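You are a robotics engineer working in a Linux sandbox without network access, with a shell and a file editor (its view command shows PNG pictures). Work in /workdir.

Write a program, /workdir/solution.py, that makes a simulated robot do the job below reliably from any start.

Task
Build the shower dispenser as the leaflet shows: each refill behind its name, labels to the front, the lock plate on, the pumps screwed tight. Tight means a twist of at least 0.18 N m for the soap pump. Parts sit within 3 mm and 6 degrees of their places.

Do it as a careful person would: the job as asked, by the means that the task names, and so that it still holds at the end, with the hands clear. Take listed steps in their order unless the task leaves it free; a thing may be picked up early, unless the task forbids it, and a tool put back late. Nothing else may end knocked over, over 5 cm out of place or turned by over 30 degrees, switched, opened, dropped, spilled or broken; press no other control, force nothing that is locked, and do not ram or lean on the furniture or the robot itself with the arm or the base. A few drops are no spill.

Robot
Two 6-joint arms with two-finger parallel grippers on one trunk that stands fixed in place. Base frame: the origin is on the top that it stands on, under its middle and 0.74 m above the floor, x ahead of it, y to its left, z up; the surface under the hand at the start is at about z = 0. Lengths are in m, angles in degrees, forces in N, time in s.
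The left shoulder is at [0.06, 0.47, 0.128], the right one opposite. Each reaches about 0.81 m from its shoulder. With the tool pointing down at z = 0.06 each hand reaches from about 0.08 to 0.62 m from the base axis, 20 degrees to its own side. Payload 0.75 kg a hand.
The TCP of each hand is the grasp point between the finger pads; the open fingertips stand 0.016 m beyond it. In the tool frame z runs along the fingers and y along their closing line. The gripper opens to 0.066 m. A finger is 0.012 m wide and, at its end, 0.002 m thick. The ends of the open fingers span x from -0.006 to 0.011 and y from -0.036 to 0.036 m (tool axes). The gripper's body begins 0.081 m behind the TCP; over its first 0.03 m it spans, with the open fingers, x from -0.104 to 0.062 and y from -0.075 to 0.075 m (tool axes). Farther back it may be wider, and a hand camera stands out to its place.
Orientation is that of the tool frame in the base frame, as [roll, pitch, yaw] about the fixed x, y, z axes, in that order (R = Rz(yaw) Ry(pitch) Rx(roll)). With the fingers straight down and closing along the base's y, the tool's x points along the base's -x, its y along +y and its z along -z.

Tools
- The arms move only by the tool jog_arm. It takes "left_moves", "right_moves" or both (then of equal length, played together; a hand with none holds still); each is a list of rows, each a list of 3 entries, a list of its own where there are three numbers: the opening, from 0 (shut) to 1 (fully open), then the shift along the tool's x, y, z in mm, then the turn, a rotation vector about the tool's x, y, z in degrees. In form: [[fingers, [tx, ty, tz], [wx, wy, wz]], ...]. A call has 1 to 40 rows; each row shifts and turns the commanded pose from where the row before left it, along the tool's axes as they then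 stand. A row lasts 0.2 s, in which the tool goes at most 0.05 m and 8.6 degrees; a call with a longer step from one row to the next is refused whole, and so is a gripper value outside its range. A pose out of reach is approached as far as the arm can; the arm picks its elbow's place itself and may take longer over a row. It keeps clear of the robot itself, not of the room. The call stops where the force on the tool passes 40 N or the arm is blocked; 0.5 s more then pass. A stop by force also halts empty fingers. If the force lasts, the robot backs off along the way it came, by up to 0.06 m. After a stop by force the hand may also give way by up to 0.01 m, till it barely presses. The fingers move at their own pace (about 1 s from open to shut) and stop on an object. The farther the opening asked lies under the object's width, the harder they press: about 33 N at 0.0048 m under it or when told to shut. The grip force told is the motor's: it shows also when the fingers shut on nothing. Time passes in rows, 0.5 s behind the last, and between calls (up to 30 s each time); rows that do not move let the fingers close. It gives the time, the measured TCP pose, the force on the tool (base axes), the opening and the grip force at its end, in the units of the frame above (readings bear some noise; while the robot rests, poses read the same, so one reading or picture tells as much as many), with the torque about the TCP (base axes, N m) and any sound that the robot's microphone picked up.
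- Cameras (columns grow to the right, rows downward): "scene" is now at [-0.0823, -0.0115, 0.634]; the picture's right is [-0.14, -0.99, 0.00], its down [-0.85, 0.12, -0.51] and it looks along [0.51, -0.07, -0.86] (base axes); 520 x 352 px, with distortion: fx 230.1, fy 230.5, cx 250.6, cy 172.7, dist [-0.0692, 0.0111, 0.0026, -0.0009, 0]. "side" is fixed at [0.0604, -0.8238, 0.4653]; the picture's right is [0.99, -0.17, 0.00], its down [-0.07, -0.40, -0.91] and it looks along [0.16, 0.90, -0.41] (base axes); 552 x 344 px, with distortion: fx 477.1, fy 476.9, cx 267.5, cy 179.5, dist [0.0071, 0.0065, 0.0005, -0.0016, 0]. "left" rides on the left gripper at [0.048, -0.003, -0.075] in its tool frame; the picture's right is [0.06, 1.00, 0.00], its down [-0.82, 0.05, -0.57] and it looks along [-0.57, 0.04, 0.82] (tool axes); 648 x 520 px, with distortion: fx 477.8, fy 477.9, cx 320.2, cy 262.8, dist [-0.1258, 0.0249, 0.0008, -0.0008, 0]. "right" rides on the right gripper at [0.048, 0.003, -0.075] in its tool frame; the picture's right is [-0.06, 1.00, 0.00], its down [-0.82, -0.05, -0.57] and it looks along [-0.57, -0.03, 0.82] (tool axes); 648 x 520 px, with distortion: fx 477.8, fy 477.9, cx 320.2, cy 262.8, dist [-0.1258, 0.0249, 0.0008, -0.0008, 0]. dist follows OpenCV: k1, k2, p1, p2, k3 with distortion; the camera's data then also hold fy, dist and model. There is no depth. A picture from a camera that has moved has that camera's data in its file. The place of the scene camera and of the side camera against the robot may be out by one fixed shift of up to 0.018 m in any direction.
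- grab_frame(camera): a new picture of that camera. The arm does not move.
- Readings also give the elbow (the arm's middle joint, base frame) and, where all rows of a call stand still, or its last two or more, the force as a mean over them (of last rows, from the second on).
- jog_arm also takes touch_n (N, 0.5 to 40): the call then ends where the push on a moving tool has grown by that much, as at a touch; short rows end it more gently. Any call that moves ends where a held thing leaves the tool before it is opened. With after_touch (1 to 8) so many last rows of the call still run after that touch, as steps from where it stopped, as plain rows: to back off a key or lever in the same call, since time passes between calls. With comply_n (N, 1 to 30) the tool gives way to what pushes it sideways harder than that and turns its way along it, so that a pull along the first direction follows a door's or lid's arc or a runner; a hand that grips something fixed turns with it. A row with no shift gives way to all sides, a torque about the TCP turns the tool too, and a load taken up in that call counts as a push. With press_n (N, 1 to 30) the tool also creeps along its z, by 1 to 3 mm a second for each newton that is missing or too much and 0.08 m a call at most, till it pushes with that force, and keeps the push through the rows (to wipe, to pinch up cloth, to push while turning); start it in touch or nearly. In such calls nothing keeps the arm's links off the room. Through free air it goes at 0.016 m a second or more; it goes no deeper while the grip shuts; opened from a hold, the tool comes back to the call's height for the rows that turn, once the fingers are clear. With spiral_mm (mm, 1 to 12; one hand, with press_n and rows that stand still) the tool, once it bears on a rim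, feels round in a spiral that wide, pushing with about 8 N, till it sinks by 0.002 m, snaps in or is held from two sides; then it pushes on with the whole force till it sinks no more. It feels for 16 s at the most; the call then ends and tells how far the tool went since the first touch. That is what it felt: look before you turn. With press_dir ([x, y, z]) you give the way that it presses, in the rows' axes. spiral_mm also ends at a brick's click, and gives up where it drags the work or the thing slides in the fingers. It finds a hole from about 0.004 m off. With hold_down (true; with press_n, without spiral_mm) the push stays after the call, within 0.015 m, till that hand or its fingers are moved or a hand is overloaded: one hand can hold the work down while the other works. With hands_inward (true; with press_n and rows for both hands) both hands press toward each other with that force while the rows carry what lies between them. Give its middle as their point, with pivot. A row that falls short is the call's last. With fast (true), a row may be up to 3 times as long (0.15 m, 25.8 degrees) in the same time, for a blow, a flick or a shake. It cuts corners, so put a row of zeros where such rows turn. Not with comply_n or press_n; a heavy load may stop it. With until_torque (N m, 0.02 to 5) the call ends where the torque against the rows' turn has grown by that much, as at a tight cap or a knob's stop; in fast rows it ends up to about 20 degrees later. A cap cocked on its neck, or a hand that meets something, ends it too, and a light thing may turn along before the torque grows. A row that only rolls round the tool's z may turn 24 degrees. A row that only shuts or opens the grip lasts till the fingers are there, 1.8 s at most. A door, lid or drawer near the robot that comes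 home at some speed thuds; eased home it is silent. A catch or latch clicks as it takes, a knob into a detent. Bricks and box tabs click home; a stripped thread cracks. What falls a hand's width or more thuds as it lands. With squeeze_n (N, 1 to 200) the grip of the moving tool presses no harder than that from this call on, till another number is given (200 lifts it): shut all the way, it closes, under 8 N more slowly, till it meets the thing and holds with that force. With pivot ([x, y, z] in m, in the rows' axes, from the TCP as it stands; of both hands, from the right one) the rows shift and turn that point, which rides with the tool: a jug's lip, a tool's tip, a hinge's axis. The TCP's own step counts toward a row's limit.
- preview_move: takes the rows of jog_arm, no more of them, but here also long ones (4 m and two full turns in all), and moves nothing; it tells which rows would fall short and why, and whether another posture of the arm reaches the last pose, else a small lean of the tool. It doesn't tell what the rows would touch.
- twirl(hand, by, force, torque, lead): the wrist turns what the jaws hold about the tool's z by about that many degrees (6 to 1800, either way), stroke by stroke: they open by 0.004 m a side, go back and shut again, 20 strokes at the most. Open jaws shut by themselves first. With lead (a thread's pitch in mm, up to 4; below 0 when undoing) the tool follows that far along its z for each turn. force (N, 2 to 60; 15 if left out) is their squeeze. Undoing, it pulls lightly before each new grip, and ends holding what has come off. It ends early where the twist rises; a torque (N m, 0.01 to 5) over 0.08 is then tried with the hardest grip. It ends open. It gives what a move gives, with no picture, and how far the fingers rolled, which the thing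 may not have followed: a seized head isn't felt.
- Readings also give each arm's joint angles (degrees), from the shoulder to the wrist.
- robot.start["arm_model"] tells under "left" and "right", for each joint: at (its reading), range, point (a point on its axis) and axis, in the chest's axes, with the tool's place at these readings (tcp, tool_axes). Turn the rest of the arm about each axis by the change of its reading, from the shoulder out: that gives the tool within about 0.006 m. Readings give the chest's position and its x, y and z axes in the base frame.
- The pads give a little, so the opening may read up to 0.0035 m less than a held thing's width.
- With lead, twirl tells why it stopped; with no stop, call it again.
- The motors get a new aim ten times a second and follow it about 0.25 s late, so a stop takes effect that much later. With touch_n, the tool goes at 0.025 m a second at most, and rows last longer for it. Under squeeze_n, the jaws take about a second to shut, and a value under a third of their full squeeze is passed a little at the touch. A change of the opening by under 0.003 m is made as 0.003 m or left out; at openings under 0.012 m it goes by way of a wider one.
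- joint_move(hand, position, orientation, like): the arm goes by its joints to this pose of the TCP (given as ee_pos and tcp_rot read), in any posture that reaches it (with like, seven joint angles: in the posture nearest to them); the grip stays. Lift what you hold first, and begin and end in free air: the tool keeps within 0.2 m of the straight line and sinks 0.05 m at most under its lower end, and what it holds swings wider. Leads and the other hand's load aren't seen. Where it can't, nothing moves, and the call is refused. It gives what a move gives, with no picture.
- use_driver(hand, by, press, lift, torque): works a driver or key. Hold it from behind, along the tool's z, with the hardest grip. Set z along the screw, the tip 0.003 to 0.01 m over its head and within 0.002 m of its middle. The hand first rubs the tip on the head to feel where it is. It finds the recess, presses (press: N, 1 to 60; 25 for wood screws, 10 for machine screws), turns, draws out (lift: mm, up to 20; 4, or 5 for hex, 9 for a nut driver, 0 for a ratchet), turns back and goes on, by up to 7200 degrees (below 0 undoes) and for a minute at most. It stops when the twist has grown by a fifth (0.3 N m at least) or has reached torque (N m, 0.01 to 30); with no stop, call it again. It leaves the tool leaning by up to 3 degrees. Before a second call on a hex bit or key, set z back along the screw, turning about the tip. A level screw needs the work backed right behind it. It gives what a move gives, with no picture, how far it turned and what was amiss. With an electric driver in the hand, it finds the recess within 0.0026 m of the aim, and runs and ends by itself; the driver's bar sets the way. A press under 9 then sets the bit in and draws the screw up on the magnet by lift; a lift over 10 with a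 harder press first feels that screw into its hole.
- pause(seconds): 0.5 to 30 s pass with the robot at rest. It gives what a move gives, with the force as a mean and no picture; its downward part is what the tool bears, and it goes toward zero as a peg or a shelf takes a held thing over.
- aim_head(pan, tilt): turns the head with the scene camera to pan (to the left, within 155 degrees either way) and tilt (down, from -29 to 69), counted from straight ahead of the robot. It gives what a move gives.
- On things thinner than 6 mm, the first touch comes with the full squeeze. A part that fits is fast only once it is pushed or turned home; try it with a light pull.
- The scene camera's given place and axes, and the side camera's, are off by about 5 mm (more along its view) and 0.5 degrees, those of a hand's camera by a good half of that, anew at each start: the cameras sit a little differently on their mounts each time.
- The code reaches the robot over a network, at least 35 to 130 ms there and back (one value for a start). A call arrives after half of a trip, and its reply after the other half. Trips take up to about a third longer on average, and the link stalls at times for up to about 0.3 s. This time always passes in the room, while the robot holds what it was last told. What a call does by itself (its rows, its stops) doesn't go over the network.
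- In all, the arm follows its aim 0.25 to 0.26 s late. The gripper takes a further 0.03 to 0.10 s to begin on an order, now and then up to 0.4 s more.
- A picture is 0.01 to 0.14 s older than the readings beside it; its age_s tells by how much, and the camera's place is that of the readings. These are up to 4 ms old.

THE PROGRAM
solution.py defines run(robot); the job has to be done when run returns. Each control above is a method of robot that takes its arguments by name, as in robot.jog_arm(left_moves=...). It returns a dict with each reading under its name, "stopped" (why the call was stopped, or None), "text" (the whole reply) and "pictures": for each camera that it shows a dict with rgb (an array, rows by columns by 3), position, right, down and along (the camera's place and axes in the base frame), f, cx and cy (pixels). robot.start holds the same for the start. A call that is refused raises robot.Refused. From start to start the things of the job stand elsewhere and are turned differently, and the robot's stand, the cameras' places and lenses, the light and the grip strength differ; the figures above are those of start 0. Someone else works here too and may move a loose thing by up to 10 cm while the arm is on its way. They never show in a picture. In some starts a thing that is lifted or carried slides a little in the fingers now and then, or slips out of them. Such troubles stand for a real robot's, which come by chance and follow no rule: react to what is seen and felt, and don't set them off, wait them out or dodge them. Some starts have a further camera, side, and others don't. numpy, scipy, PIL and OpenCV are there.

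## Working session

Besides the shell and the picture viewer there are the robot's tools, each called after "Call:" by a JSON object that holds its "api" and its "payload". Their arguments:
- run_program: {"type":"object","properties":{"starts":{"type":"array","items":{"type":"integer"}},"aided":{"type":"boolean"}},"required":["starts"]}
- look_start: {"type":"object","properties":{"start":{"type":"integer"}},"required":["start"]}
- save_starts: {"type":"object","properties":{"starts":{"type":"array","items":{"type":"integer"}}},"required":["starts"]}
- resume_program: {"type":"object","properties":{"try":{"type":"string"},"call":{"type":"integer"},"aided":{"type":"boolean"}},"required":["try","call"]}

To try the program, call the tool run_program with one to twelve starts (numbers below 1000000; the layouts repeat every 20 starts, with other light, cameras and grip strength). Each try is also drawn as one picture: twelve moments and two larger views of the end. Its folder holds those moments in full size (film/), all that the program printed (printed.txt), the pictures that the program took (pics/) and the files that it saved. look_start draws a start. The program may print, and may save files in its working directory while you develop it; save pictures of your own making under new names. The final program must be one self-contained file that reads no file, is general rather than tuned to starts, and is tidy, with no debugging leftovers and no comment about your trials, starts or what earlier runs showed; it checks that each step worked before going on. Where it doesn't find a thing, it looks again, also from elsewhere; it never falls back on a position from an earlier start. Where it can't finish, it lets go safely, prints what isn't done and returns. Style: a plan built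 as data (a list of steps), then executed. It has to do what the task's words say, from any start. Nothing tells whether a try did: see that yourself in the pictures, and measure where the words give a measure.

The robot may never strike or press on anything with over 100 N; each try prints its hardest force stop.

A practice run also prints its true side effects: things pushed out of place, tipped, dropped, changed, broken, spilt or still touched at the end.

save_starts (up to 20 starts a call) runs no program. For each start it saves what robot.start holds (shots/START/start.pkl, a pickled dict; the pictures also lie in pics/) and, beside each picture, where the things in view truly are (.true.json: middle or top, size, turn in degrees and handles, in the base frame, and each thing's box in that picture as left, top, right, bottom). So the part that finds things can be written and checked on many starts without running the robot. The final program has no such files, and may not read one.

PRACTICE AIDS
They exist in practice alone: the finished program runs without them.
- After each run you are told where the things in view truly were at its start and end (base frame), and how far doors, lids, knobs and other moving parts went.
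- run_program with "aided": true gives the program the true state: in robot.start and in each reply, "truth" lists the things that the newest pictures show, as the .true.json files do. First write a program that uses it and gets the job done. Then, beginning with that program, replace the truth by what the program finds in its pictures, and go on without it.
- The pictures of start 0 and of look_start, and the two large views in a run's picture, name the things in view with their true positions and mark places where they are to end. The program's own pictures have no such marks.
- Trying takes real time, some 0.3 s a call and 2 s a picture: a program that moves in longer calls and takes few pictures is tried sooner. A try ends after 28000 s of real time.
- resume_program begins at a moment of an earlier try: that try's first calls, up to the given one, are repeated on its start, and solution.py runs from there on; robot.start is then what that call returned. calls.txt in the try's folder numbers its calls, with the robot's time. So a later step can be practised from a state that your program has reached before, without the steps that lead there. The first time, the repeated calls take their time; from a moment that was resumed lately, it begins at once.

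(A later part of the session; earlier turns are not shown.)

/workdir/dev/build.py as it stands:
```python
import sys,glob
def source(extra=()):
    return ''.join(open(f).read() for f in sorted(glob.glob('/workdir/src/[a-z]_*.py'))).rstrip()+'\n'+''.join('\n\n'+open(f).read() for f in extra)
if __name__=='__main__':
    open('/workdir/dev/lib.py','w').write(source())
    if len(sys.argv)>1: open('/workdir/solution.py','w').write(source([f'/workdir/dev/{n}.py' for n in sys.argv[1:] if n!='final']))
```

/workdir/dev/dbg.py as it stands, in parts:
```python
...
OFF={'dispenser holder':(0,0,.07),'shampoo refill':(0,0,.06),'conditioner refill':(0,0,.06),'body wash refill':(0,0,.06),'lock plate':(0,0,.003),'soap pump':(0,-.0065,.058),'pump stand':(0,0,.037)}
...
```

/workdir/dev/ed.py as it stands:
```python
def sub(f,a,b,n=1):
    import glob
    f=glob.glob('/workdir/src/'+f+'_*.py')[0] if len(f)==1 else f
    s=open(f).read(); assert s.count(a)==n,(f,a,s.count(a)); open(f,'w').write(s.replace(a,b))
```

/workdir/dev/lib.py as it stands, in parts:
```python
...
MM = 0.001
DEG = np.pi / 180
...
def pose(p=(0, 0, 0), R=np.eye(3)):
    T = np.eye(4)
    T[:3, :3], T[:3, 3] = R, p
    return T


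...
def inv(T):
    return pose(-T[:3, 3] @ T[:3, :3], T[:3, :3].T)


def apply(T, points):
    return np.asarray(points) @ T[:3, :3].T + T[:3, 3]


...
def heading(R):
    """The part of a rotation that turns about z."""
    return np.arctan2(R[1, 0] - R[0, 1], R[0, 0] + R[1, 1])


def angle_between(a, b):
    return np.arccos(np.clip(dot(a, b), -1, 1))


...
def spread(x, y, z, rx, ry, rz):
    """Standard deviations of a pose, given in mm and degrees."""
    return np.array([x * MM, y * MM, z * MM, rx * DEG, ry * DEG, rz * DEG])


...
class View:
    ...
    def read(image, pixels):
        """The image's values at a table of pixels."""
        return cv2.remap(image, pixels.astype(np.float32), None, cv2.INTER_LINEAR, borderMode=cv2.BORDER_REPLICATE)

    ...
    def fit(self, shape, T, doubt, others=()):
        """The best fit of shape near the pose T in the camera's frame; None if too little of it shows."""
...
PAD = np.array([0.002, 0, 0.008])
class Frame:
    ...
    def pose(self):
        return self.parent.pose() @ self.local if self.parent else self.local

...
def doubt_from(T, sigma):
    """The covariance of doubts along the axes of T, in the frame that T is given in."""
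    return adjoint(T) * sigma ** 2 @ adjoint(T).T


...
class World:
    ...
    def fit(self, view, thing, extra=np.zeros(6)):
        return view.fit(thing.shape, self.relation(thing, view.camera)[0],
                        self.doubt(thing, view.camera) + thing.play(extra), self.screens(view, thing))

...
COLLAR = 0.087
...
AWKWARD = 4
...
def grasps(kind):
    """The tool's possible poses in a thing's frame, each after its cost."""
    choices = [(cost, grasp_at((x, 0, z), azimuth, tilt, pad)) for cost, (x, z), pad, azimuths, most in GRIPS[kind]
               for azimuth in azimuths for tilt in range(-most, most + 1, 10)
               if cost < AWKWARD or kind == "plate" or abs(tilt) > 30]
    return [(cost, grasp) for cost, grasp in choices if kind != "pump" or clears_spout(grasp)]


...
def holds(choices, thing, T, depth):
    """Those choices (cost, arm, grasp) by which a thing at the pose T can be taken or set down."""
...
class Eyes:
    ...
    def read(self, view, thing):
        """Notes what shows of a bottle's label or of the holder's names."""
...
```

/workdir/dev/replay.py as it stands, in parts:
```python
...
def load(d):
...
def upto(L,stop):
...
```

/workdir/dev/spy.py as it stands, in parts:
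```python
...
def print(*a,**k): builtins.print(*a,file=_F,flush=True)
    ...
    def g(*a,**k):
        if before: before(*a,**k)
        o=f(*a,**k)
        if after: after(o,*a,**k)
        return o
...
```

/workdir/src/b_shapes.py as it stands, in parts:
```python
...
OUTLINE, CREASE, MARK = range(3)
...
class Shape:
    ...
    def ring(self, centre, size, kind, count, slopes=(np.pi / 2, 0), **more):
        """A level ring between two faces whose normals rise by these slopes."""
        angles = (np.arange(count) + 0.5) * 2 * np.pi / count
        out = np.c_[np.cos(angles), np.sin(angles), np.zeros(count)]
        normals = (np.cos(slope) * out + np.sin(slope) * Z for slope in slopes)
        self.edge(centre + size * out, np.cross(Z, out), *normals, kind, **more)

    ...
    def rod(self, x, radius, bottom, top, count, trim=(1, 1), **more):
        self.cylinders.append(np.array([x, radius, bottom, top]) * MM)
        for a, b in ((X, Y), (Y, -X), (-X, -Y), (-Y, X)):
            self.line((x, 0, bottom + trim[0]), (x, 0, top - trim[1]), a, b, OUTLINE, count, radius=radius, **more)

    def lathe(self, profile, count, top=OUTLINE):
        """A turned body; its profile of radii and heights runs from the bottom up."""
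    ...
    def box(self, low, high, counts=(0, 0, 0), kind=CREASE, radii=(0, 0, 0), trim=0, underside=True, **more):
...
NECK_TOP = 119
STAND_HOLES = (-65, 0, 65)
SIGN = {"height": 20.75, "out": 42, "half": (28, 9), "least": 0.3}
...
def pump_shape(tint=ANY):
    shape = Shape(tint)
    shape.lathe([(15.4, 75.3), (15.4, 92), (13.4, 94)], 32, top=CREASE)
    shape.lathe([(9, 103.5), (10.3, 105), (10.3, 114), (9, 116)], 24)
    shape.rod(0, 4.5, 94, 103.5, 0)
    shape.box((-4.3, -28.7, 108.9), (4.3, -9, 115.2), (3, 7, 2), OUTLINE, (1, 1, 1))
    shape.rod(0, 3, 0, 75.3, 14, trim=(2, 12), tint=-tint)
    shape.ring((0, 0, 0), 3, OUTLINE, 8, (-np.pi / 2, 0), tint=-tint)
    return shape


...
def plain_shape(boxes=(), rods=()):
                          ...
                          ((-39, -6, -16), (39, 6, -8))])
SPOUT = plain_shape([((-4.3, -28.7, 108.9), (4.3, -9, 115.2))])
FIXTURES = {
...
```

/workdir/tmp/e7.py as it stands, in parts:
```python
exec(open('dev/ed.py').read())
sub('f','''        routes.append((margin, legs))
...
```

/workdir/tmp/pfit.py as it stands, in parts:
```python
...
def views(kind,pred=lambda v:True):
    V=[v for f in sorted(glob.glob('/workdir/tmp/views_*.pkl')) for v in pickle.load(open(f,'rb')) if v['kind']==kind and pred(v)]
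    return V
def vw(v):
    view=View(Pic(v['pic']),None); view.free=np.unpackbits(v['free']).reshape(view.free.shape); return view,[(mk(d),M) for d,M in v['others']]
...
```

```bash
cd /workdir; cat > tmp/e.py <<'E'
exec(open('dev/ed.py').read())
sub('b','''    shape.lathe([(15.4, 75.3), (15.4, 92), (13.4, 94)], 32, top=CREASE)
    shape.lathe([(9, 103.5), (10.3, 105), (10.3, 114), (9, 116)], 24)
    shape.rod(0, 4.5, 94, 103.5, 0)
    shape.box((-4.3, -28.7, 108.9), (4.3, -9, 115.2), (3, 7, 2), OUTLINE, (1, 1, 1))
    shape.rod(0, 3, 0, 75.3, 14, trim=(2, 12), tint=-tint)
    shape.ring((0, 0, 0), 3, OUTLINE''','''    shape.lathe([(15.3, 74.8), (15.3, 92.2), (12.9, 94.2)], 32, top=CREASE)
    shape.rod(0, 4.5, 94.2, 103.1, 0)
    shape.lathe([(8.9, 103.1), (10.4, 105.2), (10.4, 113.9), (8.9, 116)], 24)
    shape.box(*SPOUT_BOX, (3, 7, 2), OUTLINE, (1.7, 1.7, 1.7))
    shape.rod(0, 2.7, 0, 74.8, 14, trim=(2, 12), tint=-tint)
    shape.ring((0, 0, 0), 2.7, OUTLINE''')
sub('b','SPOUT = plain_shape([((-4.3, -28.7, 108.9), (4.3, -9, 115.2))])','SPOUT = plain_shape([SPOUT_BOX])')
sub('b','STAND_HOLES = ','SPOUT_BOX = ((-4.35, -28.5, 108.1), (4.35, -9, 114.9))\nSTAND_HOLES = ')
E
python tmp/e.py; python dev/build.py
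cat > tmp/pev.py <<'E'
exec(open('/workdir/tmp/pfit.py').read().split('P0=')[0])
V=views('pump',lambda v:v['held']); s=pump_shape(); last=None
for v in V:
    if v['run']=='023_start9' and v['call']%3: continue
    view,oth=vw(v); T=v['T']
    for k in (4,1): 
        f=view.fit(s,T,doubt_from(pose(COLLAR*Z),k*spread(1,1,1,2,2,2)),oth); T=f['pose']
    C=np.linalg.inv(f['information']+np.linalg.inv(doubt_from(pose(COLLAR*Z),spread(9,9,9,20,20,20))))
    def err(T):
        W=v['cam']@T; c=apply(W,OFF['soap pump']); t=min((t for t in v['truth'] if t['name']=='soap pump'),key=lambda t:np.linalg.norm(t['centre']-c))
        return '%s t%.1f/%d'%((c-t['centre'])/MM,angle_between(W[:3,2],Z)/DEG,t['tilt'])
    print(v['run'][4:],v['call'],'tilt %3.0f'%(np.arctan2(-v['local'][0,2],-v['local'][2,2])/DEG),'%.2f %.2f'%(v['score'],f['score']),err(v['T']),'->',err(T),'tip moved',(T[:3,3]-v['T'][:3,3])/MM,'sd tip %.2f'%(np.sqrt(np.linalg.eigvalsh(C[:2,:2])[-1])/MM))
E
python tmp/pev.py
```

```text
start0 290 tilt  20 0.56 0.75 [-0.47  0.19  1.12] t1.0/1 -> [-0.62  0.4   1.74] t1.0/1 tip moved [-0.08  0.25 -0.75] sd tip 0.48
start0 294 tilt  20 0.54 0.82 [-0.96  0.11  0.71] t0.5/1 -> [-1.34 -0.04  1.24] t0.9/1 tip moved [-0.01 -0.1  -1.16] sd tip 0.45
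start0 297 tilt  20 0.53 0.79 [-1.43  0.24  0.34] t0.3/0 -> [-1.77 -0.01  0.92] t0.5/0 tip moved [-0.05 -0.05 -1.17] sd tip 0.46
start0 313 tilt  21 0.59 0.81 [-0.8   0.79  0.82] t0.3/0 -> [-1.22  0.41  1.42] t0.4/0 tip moved [-0.04 -0.17 -1.44] sd tip 0.48
start0 389 tilt  -9 0.75 0.81 [0.64 0.09 0.08] t2.1/2 -> [0.47 0.74 0.96] t2.7/2 tip moved [ 0.94  1.64 -0.29] sd tip 0.69
start0 393 tilt  -6 0.73 0.82 [-2.05  1.38  1.23] t3.7/5 -> [-1.81  1.14  2.35] t4.3/5 tip moved [ 0.23 -0.33 -1.39] sd tip 0.31
start0 396 tilt  -5 0.80 0.85 [-1.9   0.91  1.26] t0.4/1 -> [-1.44  0.64  2.44] t0.9/1 tip moved [ 0.15 -0.34 -1.49] sd tip 0.23
start0 410 tilt  -6 0.79 0.79 [-2.1   0.79  0.32] t0.5/0 -> [-1.95  0.61  1.44] t0.3/0 tip moved [ 0.29  0.49 -1.04] sd tip 0.71
start0 485 tilt -19 0.74 0.82 [0.4  0.42 0.07] t1.4/2 -> [0.41 0.51 1.27] t1.3/2 tip moved [ 0.1   0.66 -1.08] sd tip 0.84
start0 487 tilt -19 0.77 0.83 [-0.86  2.05  0.37] t0.2/0 -> [-1.    1.88  1.39] t0.2/0 tip moved [ 0.42  0.37 -0.99] sd tip 0.73
start0 493 tilt -19 0.78 0.84 [-1.07  1.88  0.99] t0.4/0 -> [-1.19  1.78  2.03] t0.3/0 tip moved [ 0.3   0.46 -0.99] sd tip 0.79
start0 508 tilt -19 0.78 0.85 [-0.34  1.91  0.11] t0.4/0 -> [-0.44  1.78  1.18] t0.3/0 tip moved [ 0.37  0.38 -1.04] sd tip 0.82
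start11 223 tilt -32 0.69 0.67 [ 2.72 -0.22  0.81] t1.0/2 -> [ 2.54 -0.08  1.8 ] t0.7/2 tip moved [-0.09 -0.48 -1.05] sd tip 0.68
start11 227 tilt -32 0.71 0.64 [-1.99  2.12  2.24] t0.2/4 -> [-1.76  1.71  2.48] t0.3/4 tip moved [ 0.97 -0.04 -0.26] sd tip 0.75
start11 231 tilt -32 0.72 0.74 [-0.59  2.    1.75] t0.2/4 -> [-0.3   1.53  1.86] t0.8/4 tip moved [ 1.13 -0.06 -0.13] sd tip 0.59
start11 234 tilt -32 0.67 0.75 [-0.71  1.7   1.79] t0.4/3 -> [1.47 1.44 1.58] t3.5/3 tip moved [ 2.35 -5.35 -0.63] sd tip 0.61
start11 252 tilt -33 0.65 0.70 [1.38 2.93 0.17] t1.0/0 -> [1.14 2.74 0.88] t0.7/0 tip moved [ 0.17  0.64 -0.65] sd tip 0.62
start11 334 tilt   9 0.60 0.72 [2.35 1.08 0.43] t1.7/1 -> [2.54 1.09 0.51] t1.8/1 tip moved [-0.47 -0.08 -0.22] sd tip 0.21
start11 338 tilt   9 0.61 0.81 [2.46 0.96 1.59] t0.6/1 -> [2.3  0.81 1.7 ] t0.8/1 tip moved [-0.18 -0.2  -0.34] sd tip 0.21
start11 341 tilt   9 0.63 0.83 [2.08 0.89 1.09] t0.2/1 -> [1.94 0.77 1.16] t0.2/1 tip moved [-0.15 -0.19 -0.29] sd tip 0.20
start11 356 tilt  10 0.61 0.79 [2.14 0.18 1.61] t0.4/0 -> [2.32 0.25 1.44] t0.2/0 tip moved [-0.18 -0.06  0.19] sd tip 0.42
start11 459 tilt  -0 0.66 0.77 [2.6  2.01 0.19] t2.5/2 -> [2.46 1.64 0.96] t2.6/2 tip moved [ 0.21  0.06 -0.91] sd tip 0.22
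start11 463 tilt  -0 0.74 0.83 [2.33 0.98 0.34] t0.8/1 -> [1.95 1.18 1.05] t0.8/1 tip moved [ 0.05 -0.08 -0.91] sd tip 0.23
start11 466 tilt  -0 0.74 0.83 [ 2.69  0.55 -0.08] t0.4/1 -> [2.34 0.71 0.63] t0.5/1 tip moved [ 0.04 -0.01 -0.86] sd tip 0.21
start11 482 tilt  -1 0.67 0.81 [3.45 1.32 0.15] t0.6/0 -> [3.36 1.25 0.8 ] t0.9/0 tip moved [-0.25  0.55 -0.42] sd tip 0.50
start14 290 tilt  19 0.57 0.73 [ 0.55 -0.53  0.9 ] t2.6/2 -> [ 0.59 -0.45  0.57] t2.3/2 tip moved [-0.29 -0.6  -0.19] sd tip 0.32
start14 294 tilt  19 0.56 0.81 [ 0.95 -1.49  0.94] t0.3/1 -> [ 0.93 -1.47  0.55] t0.4/1 tip moved [-0.08 -0.79 -0.3 ] sd tip 0.32
start14 300 tilt  19 0.57 0.80 [ 0.59 -1.    0.68] t0.1/1 -> [ 0.66 -0.92  0.26] t0.5/1 tip moved [-0.07 -0.72 -0.16] sd tip 0.32
start14 315 tilt  19 0.58 0.73 [ 0.39 -0.66  1.48] t0.4/1 -> [ 0.23 -0.85  1.11] t1.1/1 tip moved [-0.33 -1.17 -0.83] sd tip 0.42
start14 430 tilt   9 0.57 0.77 [ 0.77 -0.06  0.4 ] t1.9/2 -> [ 0.81 -0.37  0.72] t1.9/2 tip moved [-0.02 -0.03 -0.49] sd tip 0.22
start14 434 tilt   9 0.59 0.84 [1.32 0.25 0.31] t0.2/1 -> [ 1.31 -0.48  0.37] t0.2/1 tip moved [-0.05 -0.29 -0.34] sd tip 0.21
start14 437 tilt   9 0.59 0.77 [1.49 0.29 0.88] t1.8/1 -> [1.3  0.27 0.88] t1.5/1 tip moved [-0.02 -0.33 -0.3 ] sd tip 0.20
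start14 451 tilt  11 0.57 0.77 [ 1.04 -0.51  1.01] t0.5/0 -> [ 1.28 -0.55  0.89] t0.8/0 tip moved [0.32 0.14 0.29] sd tip 0.39
start14 529 tilt  -1 0.69 0.77 [ 2.16  1.06 -0.  ] t2.3/2 -> [1.99 0.69 0.76] t2.3/2 tip moved [ 0.31  0.11 -0.88] sd tip 0.22
start14 533 tilt  -1 0.67 0.82 [ 1.94 -0.19 -0.84] t0.5/0 -> [ 1.8  -0.77 -0.11] t0.3/0 tip moved [ 0.04 -0.03 -0.88] sd tip 0.20
start14 538 tilt  -1 0.67 0.74 [ 2.03  0.69 -1.02] t0.5/0 -> [ 1.56  0.96 -0.29] t0.4/0 tip moved [ 0.04 -0.11 -0.95] sd tip 0.22
start14 554 tilt  -1 0.62 0.79 [ 1.51  0.47 -0.36] t0.7/1 -> [ 1.61 -0.11  0.35] t0.8/1 tip moved [ 0.32  0.19 -0.75] sd tip 0.49
start3 347 tilt -20 0.67 0.77 [-1.44 -2.56  0.25] t2.2/2 -> [-1.5  -2.32  0.96] t2.4/2 tip moved [ 0.13 -0.33 -0.86] sd tip 0.59
start3 352 tilt -16 0.78 0.85 [-1.28 -1.32  2.8 ] t3.1/4 -> [-0.97 -1.07  3.01] t3.7/4 tip moved [-0.21 -0.86 -0.56] sd tip 0.64
start3 356 tilt -16 0.77 0.84 [-0.56 -2.36  1.82] t0.2/1 -> [-0.16 -2.2   2.03] t0.7/1 tip moved [ 0.04 -0.94 -0.62] sd tip 0.60
start3 369 tilt -17 0.72 0.84 [-0.88 -1.39  1.25] t0.1/0 -> [-0.64 -1.33  2.01] t0.3/0 tip moved [ 0.06 -0.23 -0.91] sd tip 0.72
start3 468 tilt  -0 0.68 0.75 [-1.76 -0.8   0.03] t2.4/2 -> [-1.97 -1.19  0.93] t2.3/2 tip moved [ 0.16  0.07 -1.06] sd tip 0.22
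start3 472 tilt  -0 0.74 0.83 [ 0.78 -2.99  0.44] t0.5/1 -> [ 0.39 -2.93  1.35] t0.5/1 tip moved [-0.09  0.11 -1.02] sd tip 0.22
start3 474 tilt  -0 0.73 0.83 [ 0.83 -2.96 -0.26] t0.6/1 -> [ 0.42 -2.92  0.65] t0.6/1 tip moved [-0.13  0.1  -1.03] sd tip 0.22
start3 489 tilt  -1 0.72 0.78 [ 1.25 -2.11 -0.01] t1.1/0 -> [ 0.99 -2.44  0.78] t1.1/0 tip moved [-0.73  0.49 -0.63] sd tip 0.60
start3 561 tilt -10 0.73 0.77 [-1.36  0.09 -0.71] t2.4/3 -> [-1.45 -0.07  0.33] t2.5/3 tip moved [ 0.13  0.29 -1.02] sd tip 0.41
start3 563 tilt -10 0.80 0.82 [-0.25 -2.   -1.48] t0.3/0 -> [-0.38 -1.91 -0.49] t0.2/0 tip moved [ 0.04  0.26 -0.98] sd tip 0.48
start3 570 tilt -10 0.83 0.85 [ 0.38 -1.63 -2.06] t0.3/0 -> [ 0.23 -1.47 -1.05] t0.1/0 tip moved [ 0.13  0.17 -1.04] sd tip 0.40
start3 587 tilt -10 0.73 0.77 [ 0.13 -1.08 -1.62] t0.6/0 -> [-0.05 -1.19 -0.49] t0.6/0 tip moved [-0.37  0.47 -1.01] sd tip 0.41
start5 231 tilt -30 0.75 0.87 [-0.3   2.61  0.83] t2.3/2 -> [-0.2  2.8  1.8] t2.3/2 tip moved [-0.6   0.39 -0.97] sd tip 0.62
start5 235 tilt -30 0.75 0.80 [0.86 1.08 1.8 ] t0.9/1 -> [0.63 1.32 2.75] t0.9/1 tip moved [-0.88  0.36 -0.95] sd tip 0.74
start5 240 tilt -30 0.75 0.78 [1.16 0.67 1.23] t0.5/1 -> [0.92 0.94 2.17] t0.7/1 tip moved [-0.95  0.34 -0.95] sd tip 0.73
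start5 258 tilt -30 0.78 0.82 [0.37 0.97 0.94] t0.4/1 -> [0.14 1.11 1.83] t0.7/1 tip moved [-0.64  0.39 -0.88] sd tip 0.65
start5 337 tilt  10 0.65 0.86 [-0.58  3.16  0.01] t2.0/2 -> [-0.75  3.38  0.63] t2.1/2 tip moved [-0.03  0.06 -0.84] sd tip 0.21
start5 341 tilt  10 0.64 0.82 [ 0.89  2.74 -0.21] t0.2/1 -> [0.56 2.62 0.49] t0.4/1 tip moved [-0.09  0.08 -0.94] sd tip 0.22
start5 348 tilt  10 0.64 0.79 [ 0.54  2.32 -0.29] t0.4/1 -> [0.15 2.15 0.51] t0.6/1 tip moved [-0.1   0.12 -1.04] sd tip 0.22
start5 364 tilt  10 0.64 0.76 [-0.16  1.62 -0.66] t0.1/0 -> [-0.52  1.6   0.32] t0.2/0 tip moved [ 0.26  0.44 -0.95] sd tip 0.44
start5 494 tilt  -1 0.73 0.73 [0.03 4.84 0.05] t2.4/2 -> [-0.3   4.53  0.89] t2.3/2 tip moved [ 0.3   0.12 -0.95] sd tip 0.24
start5 498 tilt  -1 0.77 0.81 [-0.17  3.32  0.03] t0.8/1 -> [0.06 3.06 0.79] t0.9/1 tip moved [ 0.02 -0.03 -0.92] sd tip 0.22
start5 502 tilt  -1 0.74 0.80 [-1.13  3.49  0.45] t0.1/1 -> [-0.88  3.2   1.19] t0.3/1 tip moved [ 0.04 -0.1  -0.93] sd tip 0.21
start5 519 tilt  -1 0.70 0.77 [-0.48  2.86  0.49] t0.2/0 -> [-0.43  2.69  1.2 ] t0.1/0 tip moved [ 0.25  0.33 -0.65] sd tip 0.47
start9 240 tilt  37 0.61 0.92 [ 0.11  4.75 -0.64] t0.0/6 -> [-2.21  0.4   0.37] t5.9/6 tip moved [ -0.06  -1.87 -10.91] sd tip 0.41
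start9 261 tilt  37 0.65 0.92 [-0.21  5.16 -0.97] t1.1/5 -> [-2.57  0.58 -0.07] t5.5/5 tip moved [ -0.04  -2.13 -12.05] sd tip 0.40
start9 267 tilt  37 0.62 0.91 [-0.02  4.8  -0.44] t0.3/6 -> [-2.32  0.26  0.43] t6.4/6 tip moved [ -0.06  -2.24 -11.99] sd tip 0.41
start9 306 tilt  38 0.62 0.93 [ 0.28  5.05 -0.88] t0.3/8 -> [-2.22  0.52 -0.21] t8.0/8 tip moved [ -0.01  -2.4  -13.96] sd tip 0.40
start9 351 tilt  39 0.62 0.91 [ 0.41  4.2  -1.24] t0.1/8 -> [-1.83  0.28 -0.75] t8.2/8 tip moved [ -0.04  -2.41 -14.22] sd tip 0.41
start9 360 tilt  39 0.56 0.89 [ 0.54  4.5  -0.94] t1.7/7 -> [-1.79  0.43 -0.59] t7.2/7 tip moved [ -0.02  -2.46 -14.89] sd tip 0.42
start9 378 tilt  39 0.52 0.88 [-0.29  4.42 -0.84] t1.5/7 -> [-2.59  0.25 -0.49] t7.6/7 tip moved [ -0.01  -2.5  -15.28] sd tip 0.43
start9 399 tilt  39 0.55 0.88 [ 0.03  4.38 -1.75] t0.4/9 -> [-2.2  -0.04 -1.26] t9.4/9 tip moved [ -0.03  -2.51 -15.62] sd tip 0.44
start9 402 tilt  39 0.57 0.87 [ 0.01  4.66 -1.65] t0.4/9 -> [-2.13 -0.02 -1.16] t9.2/9 tip moved [ -0.02  -2.52 -15.67] sd tip 0.44
start9 435 tilt  40 0.52 0.78 [ 0.72  4.62 -1.48] t1.2/11 -> [-1.32 -2.24 -0.48] t11.1/11 tip moved [ -0.03  -2.27 -17.78] sd tip 0.62
start9 513 tilt  38 0.57 0.85 [-0.88  4.47 -2.24] t0.3/4 -> [-3.84  1.33 -0.93] t4.3/4 tip moved [ 0.08 -0.8  -8.61] sd tip 0.38
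start9 528 tilt  38 0.55 0.90 [-0.16  4.12 -1.74] t0.3/4 -> [-3.08  0.99 -0.45] t3.8/4 tip moved [ 0.09 -0.77 -8.63] sd tip 0.36
start9 531 tilt  38 0.55 0.93 [-0.65  4.02 -2.36] t0.2/4 -> [-3.58  0.89 -1.07] t3.9/4 tip moved [ 0.11 -0.77 -8.56] sd tip 0.36
start9 582 tilt  37 0.58 0.93 [ 0.45  4.77 -1.74] t0.4/7 -> [-3.46  0.74 -1.08] t6.8/7 tip moved [ -0.02  -2.25 -12.89] sd tip 0.37
start9 606 tilt  37 0.61 0.92 [ 1.02  4.27 -0.78] t0.6/7 -> [-3.04 -0.06 -0.24] t7.1/7 tip moved [ -0.06  -2.47 -13.67] sd tip 0.39
start9 627 tilt  38 0.55 0.93 [ 1.23  6.04 -1.15] t1.1/9 -> [-3.27  1.53 -0.7 ] t8.8/9 tip moved [ -0.03  -2.62 -15.29] sd tip 0.38
start9 636 tilt  38 0.54 0.92 [ 0.83  5.5  -1.53] t0.1/8 -> [-3.68  0.96 -1.14] t8.7/8 tip moved [ -0.02  -2.69 -15.39] sd tip 0.38
start9 648 tilt  38 0.57 0.91 [ 0.35  6.29 -0.91] t1.4/7 -> [-4.17  1.69 -0.65] t7.5/7 tip moved [ -0.03  -2.7  -15.58] sd tip 0.39
start9 660 tilt  38 0.55 0.90 [ 0.55  5.7  -0.66] t0.4/8 -> [-3.96  1.13 -0.33] t8.5/8 tip moved [ -0.06  -2.74 -15.6 ] sd tip 0.39
start9 675 tilt  38 0.53 0.91 [ 1.24  5.66 -1.28] t0.4/9 -> [-3.15  1.32 -0.94] t8.7/9 tip moved [ -0.04  -2.66 -15.27] sd tip 0.39
start9 678 tilt  38 0.52 0.91 [ 1.2   6.22 -1.41] t0.3/9 -> [-3.18  1.79 -1.02] t9.1/9 tip moved [ -0.06  -2.66 -15.35] sd tip 0.39
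start9 687 tilt  38 0.56 0.92 [ 0.68  5.26 -1.08] t1.7/7 -> [-3.67  0.85 -0.89] t7.1/7 tip moved [ -0.04  -2.62 -15.26] sd tip 0.39
start9 699 tilt  38 0.55 0.89 [ 0.43  5.67 -1.51] t0.5/9 -> [-3.99  1.18 -1.19] t8.7/9 tip moved [ -0.05  -2.71 -15.52] sd tip 0.40
start9 708 tilt  38 0.57 0.89 [ 1.17  5.51 -0.87] t1.6/7 -> [-3.35  1.   -0.73] t7.5/7 tip moved [ -0.01  -2.8  -15.82] sd tip 0.41
start9 732 tilt  38 0.51 0.91 [ 1.18  5.32 -1.39] t0.3/10 -> [-3.75  0.3  -1.15] t9.8/10 tip moved [ -0.05  -3.01 -17.39] sd tip 0.42
start9 735 tilt  38 0.53 0.89 [ 1.61  6.15 -1.1 ] t0.1/10 -> [-3.35  1.09 -0.8 ] t10.0/10 tip moved [ -0.05  -3.   -17.38] sd tip 0.44
start9 744 tilt  39 0.48 0.87 [ 0.96  6.54 -1.25] t1.3/9 -> [-4.28  1.24 -1.11] t9.1/9 tip moved [ -0.07  -2.96 -18.14] sd tip 0.44
start9 750 tilt  39 0.50 0.86 [ 3.91 -2.99  0.12] t0.6/11 -> [-1.46  2.15  0.42] t11.0/11 tip moved [  0.    -2.89 -18.18] sd tip 0.45
start9 753 tilt  39 0.51 0.85 [ 4.46 -2.67  0.45] t0.7/11 -> [-0.86  2.52  0.77] t11.0/11 tip moved [  0.    -2.85 -18.09] sd tip 0.45
start9 762 tilt  39 0.47 0.87 [ 4.29 -3.34  0.58] t1.5/10 -> [-1.54  2.07  0.75] t10.4/10 tip moved [ -0.32  -2.92 -19.64] sd tip 0.43
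start9 768 tilt  40 0.48 0.86 [ 4.88 -3.09  0.03] t0.3/11 -> [-0.96  2.48  0.35] t11.3/11 tip moved [ -0.04  -2.88 -19.43] sd tip 0.46
start9 771 tilt  40 0.48 0.89 [ 4.96 -2.82 -0.15] t0.4/11 -> [-0.97  2.72  0.1 ] t10.8/11 tip moved [ -0.11  -2.87 -19.51] sd tip 0.43
start9 780 tilt  40 0.44 0.88 [ 5.01 -3.17  0.26] t1.4/12 -> [-1.45  2.74  0.51] t11.4/12 tip moved [ -0.46  -2.9  -21.53] sd tip 0.49
start9 786 tilt  40 0.43 0.87 [ 4.73 -3.97 -0.26] t0.3/13 -> [-1.77  1.92  0.18] t12.7/13 tip moved [ -0.35  -2.89 -21.65] sd tip 0.49
start9 828 tilt  40 0.46 0.90 [ 6.54 -5.1  -0.82] t0.3/17 -> [-1.94  2.5  -0.18] t17.0/17 tip moved [ -0.24  -2.98 -28.81] sd tip 0.50
start9 837 tilt  40 0.45 0.81 [ 7.58 -5.84 -0.63] t1.4/19 -> [-3.95  2.58  0.63] t19.3/19 tip moved [ -0.91  -2.57 -33.68] sd tip 0.68
start9 843 tilt  40 0.44 0.80 [ 8.69 -6.07  0.09] t0.4/20 -> [-2.97  2.35  1.62] t20.3/20 tip moved [ -0.78  -2.56 -33.8 ] sd tip 0.67
start9 960 tilt  38 0.52 0.92 [ 1.59 -0.89 -1.17] t3.1/3 -> [-1.75  1.61  0.07] t2.9/3 tip moved [-0.01 -0.52 -7.9 ] sd tip 0.33
start9 969 tilt  38 0.58 0.92 [-1.03  3.51 -1.8 ] t0.2/3 -> [-3.82  0.64 -0.43] t3.4/3 tip moved [ 0.13 -0.47 -7.66] sd tip 0.34
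start9 1092 tilt  49 0.51 0.78 [ 8.07 -3.25 -0.99] t0.4/1 -> [ 7.4  -3.82 -0.26] t0.7/1 tip moved [ 0.08  0.61 -1.32] sd tip 0.41
start9 1113 tilt  50 0.55 0.75 [ 7.36 -4.55 -0.47] t0.4/0 -> [ 6.8  -4.63  0.32] t0.3/0 tip moved [ 0.13  0.73 -0.61] sd tip 0.48
```

```bash
cd /workdir; grep -n "STEP\|pick \|set_down\|  set \|SLID\|:" runs/023_start3/spy.txt | cut -c1-220 | head -70
```

```text
1:#0 t=0 cpu=0 STEP see the right fingers
13:#7 t=10 cpu=31 STEP see the left fingers
14:#8 t=10 cpu=31 STEP look over the pumps
17:#12 t=47 cpu=35 STEP look over the holder
20:#16 t=52 cpu=36 STEP look over the holder
23:#23 t=66 cpu=39 STEP read the names
24:#23 t=66 cpu=39 STEP find the shampoo label
27:#27 t=80 cpu=40 STEP find the body wash label
30:#31 t=87 cpu=41 STEP find the conditioner label
32: signs {0: {-80: 'shampoo', 0: 'conditioner', 80: 'body wash'}, 3.141592653589793: {}} ink {'shampoo': {0: [0.0], 1: [1.0]}, 'body wash': {0: [0.0], 1: [0.0, 0.0], 2: [0.0]}, 'conditioner': {0: [0.30000001192092896]}}
33:#35 t=95 cpu=42 STEP put the body wash behind its name
34:#35  pick body wash right tilt 30
39:#50  set_down body wash on holder [ 391.06 -188.69   14.1 ]
49:#81   set [ 0.71 -0.46 -0.03 -0.68 -0.24 -0.81]
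50:#81 t=161 cpu=46 STEP put the conditioner behind its name
51:#81  pick conditioner left tilt 0
56:#97  set_down conditioner on None [240. 320.   0.]
63:#111   set [ 0.1  -0.09  0.05  0.05  0.08  0.74]
64:#111  pick conditioner left tilt 0
69:#122  set_down conditioner on None [240. 320.   0.]
76:#135   set [-0.32 -0.15  0.   -0.02  0.06  0.21]
77:#135  pick conditioner left tilt 0
82:#146  set_down conditioner on None [240. 320.   0.]
89:#163   set [-1.   -0.19  0.03 -0.01  0.05  0.03]
90:#163  pick conditioner left tilt 0
95:#175  set_down conditioner on None [240. 320.   0.]
102:#189   set [ 0.32  0.96  0.23 -0.12 -0.    0.25]
103:#189  pick conditioner left tilt 40
108:#202  set_down conditioner on holder [ 384.34 -108.5    14.  ]
118:#244   set [-0.7   0.64  0.43  0.11 -0.2   0.5 ]
119:#244 t=351 cpu=72 STEP put the shampoo behind its name
120:#244  pick shampoo left tilt 20
125:#260  set_down shampoo on holder [377.69 -28.89  13.91]
131:#273 SLID shampoo [-0.01 -0.02  6.16] 1
136:#286   set [-0.37 -0.23  0.58  0.25  0.04 -0.13]
137:#286 t=409 cpu=76 STEP see the body wash label in front
139:#291 t=417 cpu=77 STEP see the conditioner label in front
140:#291 t=417 cpu=77 STEP see the shampoo label in front
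141:#291 t=417 cpu=77 STEP put the lock plate on
142:#291  pick lock plate right tilt 0
147:#306  set_down lock plate on holder [ 384.3  -109.23  113.47]
157:#335   set [-0.58  0.03  2.33  0.16  0.26  0.01]
158:#335 t=478 cpu=80 STEP set a pump on the shampoo
159:#335  pick pump right tilt 20
164:#347  set_down pump on shampoo [379.02 -30.24  52.25]
172:#372   set [-0.14 -0.08  0.81  0.09  0.05  0.24]
173:#372 t=534 cpu=86 STEP screw the shampoo pump tight
189:#455 t=672 cpu=95 STEP set a pump on the conditioner
190:#455  pick pump right tilt 0
195:#468  set_down pump on conditioner [ 385.88 -110.01   51.96]
202:#489 SLID pump [ 0.19 -0.05 -0.38] 7
204:#492   set [-0.27  1.15 -1.02  0.65  0.19 -7.  ]
205:#492 t=724 cpu=101 STEP screw the conditioner pump tight
218:#548 t=832 cpu=108 STEP set a pump on the body wash
219:#548  pick pump right tilt 10
224:#561  set_down pump on body wash [ 392.44 -189.25   51.48]
232:#590   set [0.62 0.61 0.01 0.4  0.07 0.29]
233:#590 t=885 cpu=112 STEP screw the body wash pump tight
246:#656 t=1007 cpu=118 STEP clear the hands
```

```bash
cd /workdir; cat runs/02[0-3]_*/spy.txt | grep "  set \[" | sed 's/.*set \[//; s/\]//' | python -c "
import sys,numpy as np
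a=np.array([[float(x) for x in l.split()] for l in sys.stdin]); np.set_printoptions(precision=2,suppress=True)
print(len(a)); print(np.percentile(a,[0,1,5,50,95,99,100],axis=0))"; cat runs/02[0-3]_*/spy.txt | grep "lowered" | sed 's/.*lowered \[//; s/\]//g; s/\[//; s/,//g' | python -c "
import sys,numpy as np
a=np.array([[float(x) for x in l.split()] for l in sys.stdin]); np.set_printoptions(precision=2,suppress=True)
b=a[a[:,2]<6]
print(len(a),len(b)); print(np.percentile(b,[0,1,5,50,95,99,100],axis=0)); print(a[(a[:,2]>6)&(a[:,2]<50)])"
```

```text
137
[[-1.25 -2.   -3.24 -1.96 -0.95 -7.  ]
 [-1.14 -1.9  -1.58 -1.18 -0.84 -1.55]
 [-0.87 -0.94 -1.09 -0.66 -0.69 -0.88]
 [ 0.01  0.02  0.29  0.01  0.01  0.03]
 [ 0.92  0.88  1.99  1.24  0.72  1.84]
 [ 1.03  1.15  2.39  2.52  1.18  7.99]
 [ 1.92  1.15  2.52  2.85  1.45  8.49]]
191 139
[[ -2.5   -4.21  -8.35  -1.05  -2.37  -0.5   -4.8  -10.9   -2.5 ]
 [ -1.93  -3.84  -7.5   -1.    -1.13  -0.44  -4.16  -9.45  -1.35]
 [ -1.53  -2.55  -2.26  -0.87  -0.95  -0.29  -3.33  -6.81   2.36]
 [  0.02  -0.05   0.09   0.09   0.13   0.07   1.3    0.5    9.8 ]
 [  1.87   2.06   2.05   0.89   0.85   0.35   5.31   8.21  15.71]
 [  4.54   2.39   3.78   1.     1.03   0.52   7.36  10.11  18.57]
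 [  6.34   2.61   5.8    1.35   1.36   0.72   7.6   13.8   25.7 ]]
[[ 0.29  1.73  7.43  1.07  1.45 -0.22  3.4   6.1  10.8 ]
 [-0.97  0.15 30.05  0.44  0.49  0.19  1.6   1.4  15.8 ]
 [ 0.76 -1.17  6.41 -1.22 -1.64  0.02  1.7   3.    6.9 ]
 [-0.62 -1.13 20.54 -0.67  0.44  0.08 -2.3   1.5   7.3 ]
 [-1.36 -2.25 20.21 -1.87  0.55 -0.54  2.7  -6.    5.7 ]
 [ 1.17 -2.23 22.77 -1.41 -0.13 -0.02 -1.2   4.2   2.8 ]
 [-1.37  0.22 14.22  1.65  1.74  0.16  0.3   5.2  13.9 ]
 [-0.01  0.44 13.74  1.36  1.04 -0.26  1.2   3.8  10.9 ]
 [-1.51 -0.2  25.44  1.38  1.63  0.29  1.4   8.5   8.7 ]
 [-0.75 -0.71 22.81 -0.2   0.7  -0.02  2.5  -2.    9.3 ]
 [-2.24 -1.46  6.68 -1.34  0.11 -0.41 -2.9  -9.   15.2 ]
 [ 0.07 -1.   22.8  -0.49  0.62  0.46 -0.3   2.3   3.3 ]
 [-0.86 -1.61 23.61 -0.28  0.79  0.32 -0.3   1.2   5.2 ]
 [ 0.2  -0.93 21.96 -0.25  0.62  0.55  5.3  -5.3   6.6 ]
 [ 0.34 -0.51 21.89 -0.5  -0.44 -0.01  1.4  -3.    8.3 ]]
```

```bash
cd /workdir; cat > tmp/k.py <<'E'
exec(open('/workdir/dev/replay.py').read())
L=load('023_start3')
pm=plan_move
def plan_move(arms,thing,places,stops=()):
    o=pm(arms,thing,places,stops)
    if thing.name=='conditioner':
        print('plan',len(stops),'at',thing.pose()[:3,3]/MM,'%.1f'%(heading(thing.pose())/DEG),'->',o and (round(o[0],2),o[1].side,o[3].pose()[:3,3]/MM,round(heading(o[3].pose())/DEG),round(angle_between(o[2][:3,2],-Z)/DEG)))
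        if not stops:
            handy=[(c,a,g) for a in arms for c,g in grasps('bottle') if c<AWKWARD]
            A=list(holds(handy,thing,thing.pose(),0)); B=list(holds(handy,thing,places[0].pose(),places[0].depth))
            f=lambda c,a,g:'%s az%.0f t%.0f z%.0f c%.1f'%(a.side,np.arctan2(g[0,1],g[1,1])/DEG,np.arctan2(-g[2,0],-g[2,2])/DEG,apply(g,PAD)[2]/MM,c)
            print('  give',[f(*b) for b in B]); print('  both',[f(*a) for a in A if any(a[1] is b[1] and a[2] is b[2] for b in B)])
    return o
job=upto(L,195)
E
LIB=023 python tmp/k.py | cut -c1-900
```

```text
plan 0 at [239.49 337.45   0.06] 24.6 -> None
  give ['left az0 t40 z78 c1.7', 'left az0 t30 z55 c2.3', 'right az0 t30 z78 c1.0', 'right az0 t20 z78 c0.4', 'right az0 t10 z78 c0.0', 'right az0 t0 z78 c0.0', 'right az0 t-10 z78 c0.0', 'right az0 t-20 z78 c0.1', 'right az-90 t60 z78 c1.3', 'right az-90 t50 z78 c0.9', 'right az-90 t40 z78 c0.7', 'right az-90 t30 z78 c0.4', 'right az-90 t20 z78 c0.2', 'right az-90 t10 z78 c0.0', 'right az-90 t0 z78 c0.0', 'right az-90 t-10 z78 c0.0', 'right az-90 t-20 z78 c0.6', 'right az-180 t20 z78 c0.1', 'right az-180 t10 z78 c0.0', 'right az-180 t0 z78 c0.0', 'right az-180 t-10 z78 c0.0', 'right az-180 t-20 z78 c0.4', 'right az90 t20 z78 c0.5', 'right az90 t10 z78 c0.0', 'right az90 t0 z78 c0.0', 'right az90 t-10 z78 c0.1', 'right az90 t-20 z78 c0.2', 'right az90 t-30 z78 c0.4', 'right az90 t-40 z78 c0.7', 'right az90 t-50 z78 c0.9', 'right az90 t-60 z78 c1.3', 'right az0 t30 z55 c2.2', 'right az0 t
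  both []
plan 690 at [239.49 337.45   0.06] 24.6 -> (np.float64(2.64), 'left', array([240., 320.,   0.]), 45, 0)
plan 0 at [240.14 320.01   0.05] 45.7 -> None
  give ['left az0 t40 z78 c1.7', 'left az0 t30 z55 c2.3', 'right az0 t30 z78 c1.0', 'right az0 t20 z78 c0.4', 'right az0 t10 z78 c0.0', 'right az0 t0 z78 c0.0', 'right az0 t-10 z78 c0.0', 'right az0 t-20 z78 c0.1', 'right az-90 t60 z78 c1.3', 'right az-90 t50 z78 c0.9', 'right az-90 t40 z78 c0.7', 'right az-90 t30 z78 c0.4', 'right az-90 t20 z78 c0.2', 'right az-90 t10 z78 c0.0', 'right az-90 t0 z78 c0.0', 'right az-90 t-10 z78 c0.0', 'right az-90 t-20 z78 c0.6', 'right az-180 t20 z78 c0.1', 'right az-180 t10 z78 c0.0', 'right az-180 t0 z78 c0.0', 'right az-180 t-10 z78 c0.0', 'right az-180 t-20 z78 c0.4', 'right az90 t20 z78 c0.5', 'right az90 t10 z78 c0.0', 'right az90 t0 z78 c0.0', 'right az90 t-10 z78 c0.1', 'right az90 t-20 z78 c0.2', 'right az90 t-30 z78 c0.4', 'right az90 t-40 z78 c0.7', 'right az90 t-50 z78 c0.9', 'right az90 t-60 z78 c1.3', 'right az0 t30 z55 c2.2', 'right az0 t
  both ['left az0 t40 z78 c0.5', 'left az0 t30 z55 c1.8']
plan 688 at [240.14 320.01   0.05] 45.7 -> (np.float64(2.17), 'left', array([240., 320.,   0.]), 45, 0)
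plan 0 at [239.88 319.67   0.  ] 45.2 -> None
  give ['left az0 t40 z78 c1.7', 'left az0 t30 z55 c2.3', 'right az0 t30 z78 c1.0', 'right az0 t20 z78 c0.4', 'right az0 t10 z78 c0.0', 'right az0 t0 z78 c0.0', 'right az0 t-10 z78 c0.0', 'right az0 t-20 z78 c0.1', 'right az-90 t60 z78 c1.3', 'right az-90 t50 z78 c0.9', 'right az-90 t40 z78 c0.7', 'right az-90 t30 z78 c0.4', 'right az-90 t20 z78 c0.2', 'right az-90 t10 z78 c0.0', 'right az-90 t0 z78 c0.0', 'right az-90 t-10 z78 c0.0', 'right az-90 t-20 z78 c0.6', 'right az-180 t20 z78 c0.1', 'right az-180 t10 z78 c0.0', 'right az-180 t0 z78 c0.0', 'right az-180 t-10 z78 c0.0', 'right az-180 t-20 z78 c0.4', 'right az90 t20 z78 c0.5', 'right az90 t10 z78 c0.0', 'right az90 t0 z78 c0.0', 'right az90 t-10 z78 c0.1', 'right az90 t-20 z78 c0.2', 'right az90 t-30 z78 c0.4', 'right az90 t-40 z78 c0.7', 'right az90 t-50 z78 c0.9', 'right az90 t-60 z78 c1.3', 'right az0 t30 z55 c2.2', 'right az0 t
  both ['left az0 t40 z78 c0.5', 'left az0 t30 z55 c1.8']
plan 686 at [239.88 319.67   0.  ] 45.2 -> (np.float64(2.17), 'left', array([240., 320.,   0.]), 45, 0)
plan 0 at [239.42 319.16   0.03] 45.0 -> None
  give ['left az0 t40 z78 c1.7', 'left az0 t30 z55 c2.3', 'right az0 t30 z78 c1.0', 'right az0 t20 z78 c0.4', 'right az0 t10 z78 c0.0', 'right az0 t0 z78 c0.0', 'right az0 t-10 z78 c0.0', 'right az0 t-20 z78 c0.1', 'right az-90 t60 z78 c1.3', 'right az-90 t50 z78 c0.9', 'right az-90 t40 z78 c0.7', 'right az-90 t30 z78 c0.4', 'right az-90 t20 z78 c0.2', 'right az-90 t10 z78 c0.0', 'right az-90 t0 z78 c0.0', 'right az-90 t-10 z78 c0.0', 'right az-90 t-20 z78 c0.6', 'right az-180 t20 z78 c0.1', 'right az-180 t10 z78 c0.0', 'right az-180 t0 z78 c0.0', 'right az-180 t-10 z78 c0.0', 'right az-180 t-20 z78 c0.4', 'right az90 t20 z78 c0.5', 'right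 az90 t10 z78 c0.0', 'right az90 t0 z78 c0.0', 'right az90 t-10 z78 c0.1', 'right az90 t-20 z78 c0.2', 'right az90 t-30 z78 c0.4', 'right az90 t-40 z78 c0.7', 'right az90 t-50 z78 c0.9', 'right az90 t-60 z78 c1.3', 'right az0 t30 z55 c2.2', 'right az0 t
  both ['left az0 t40 z78 c0.5', 'left az0 t30 z55 c1.8']
plan 690 at [239.42 319.16   0.03] 45.0 -> (np.float64(2.17), 'left', array([240., 320.,   0.]), -135, 0)
plan 0 at [240.46 319.09   0.23] -134.8 -> (np.float64(2.17), 'left', array([ 384.28, -108.55,   14.  ]), -85, 40)
  give ['left az0 t40 z78 c1.7', 'left az0 t30 z55 c2.3', 'right az0 t30 z78 c1.0', 'right az0 t20 z78 c0.4', 'right az0 t10 z78 c0.0', 'right az0 t0 z78 c0.0', 'right az0 t-10 z78 c0.0', 'right az0 t-20 z78 c0.1', 'right az-90 t60 z78 c1.3', 'right az-90 t50 z78 c0.9', 'right az-90 t40 z78 c0.7', 'right az-90 t30 z78 c0.4', 'right az-90 t20 z78 c0.2', 'right az-90 t10 z78 c0.0', 'right az-90 t0 z78 c0.0', 'right az-90 t-10 z78 c0.0', 'right az-90 t-20 z78 c0.6', 'right az-180 t20 z78 c0.1', 'right az-180 t10 z78 c0.0', 'right az-180 t0 z78 c0.0', 'right az-180 t-10 z78 c0.0', 'right az-180 t-20 z78 c0.4', 'right az90 t20 z78 c0.5', 'right az90 t10 z78 c0.0', 'right az90 t0 z78 c0.0', 'right az90 t-10 z78 c0.1', 'right az90 t-20 z78 c0.2', 'right az90 t-30 z78 c0.4', 'right az90 t-40 z78 c0.7', 'right az90 t-50 z78 c0.9', 'right az90 t-60 z78 c1.3', 'right az0 t30 z55 c2.2', 'right az0 t
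  both ['left az0 t40 z78 c0.5', 'left az0 t30 z55 c1.8']
replay ends at 196 jog_arm
```

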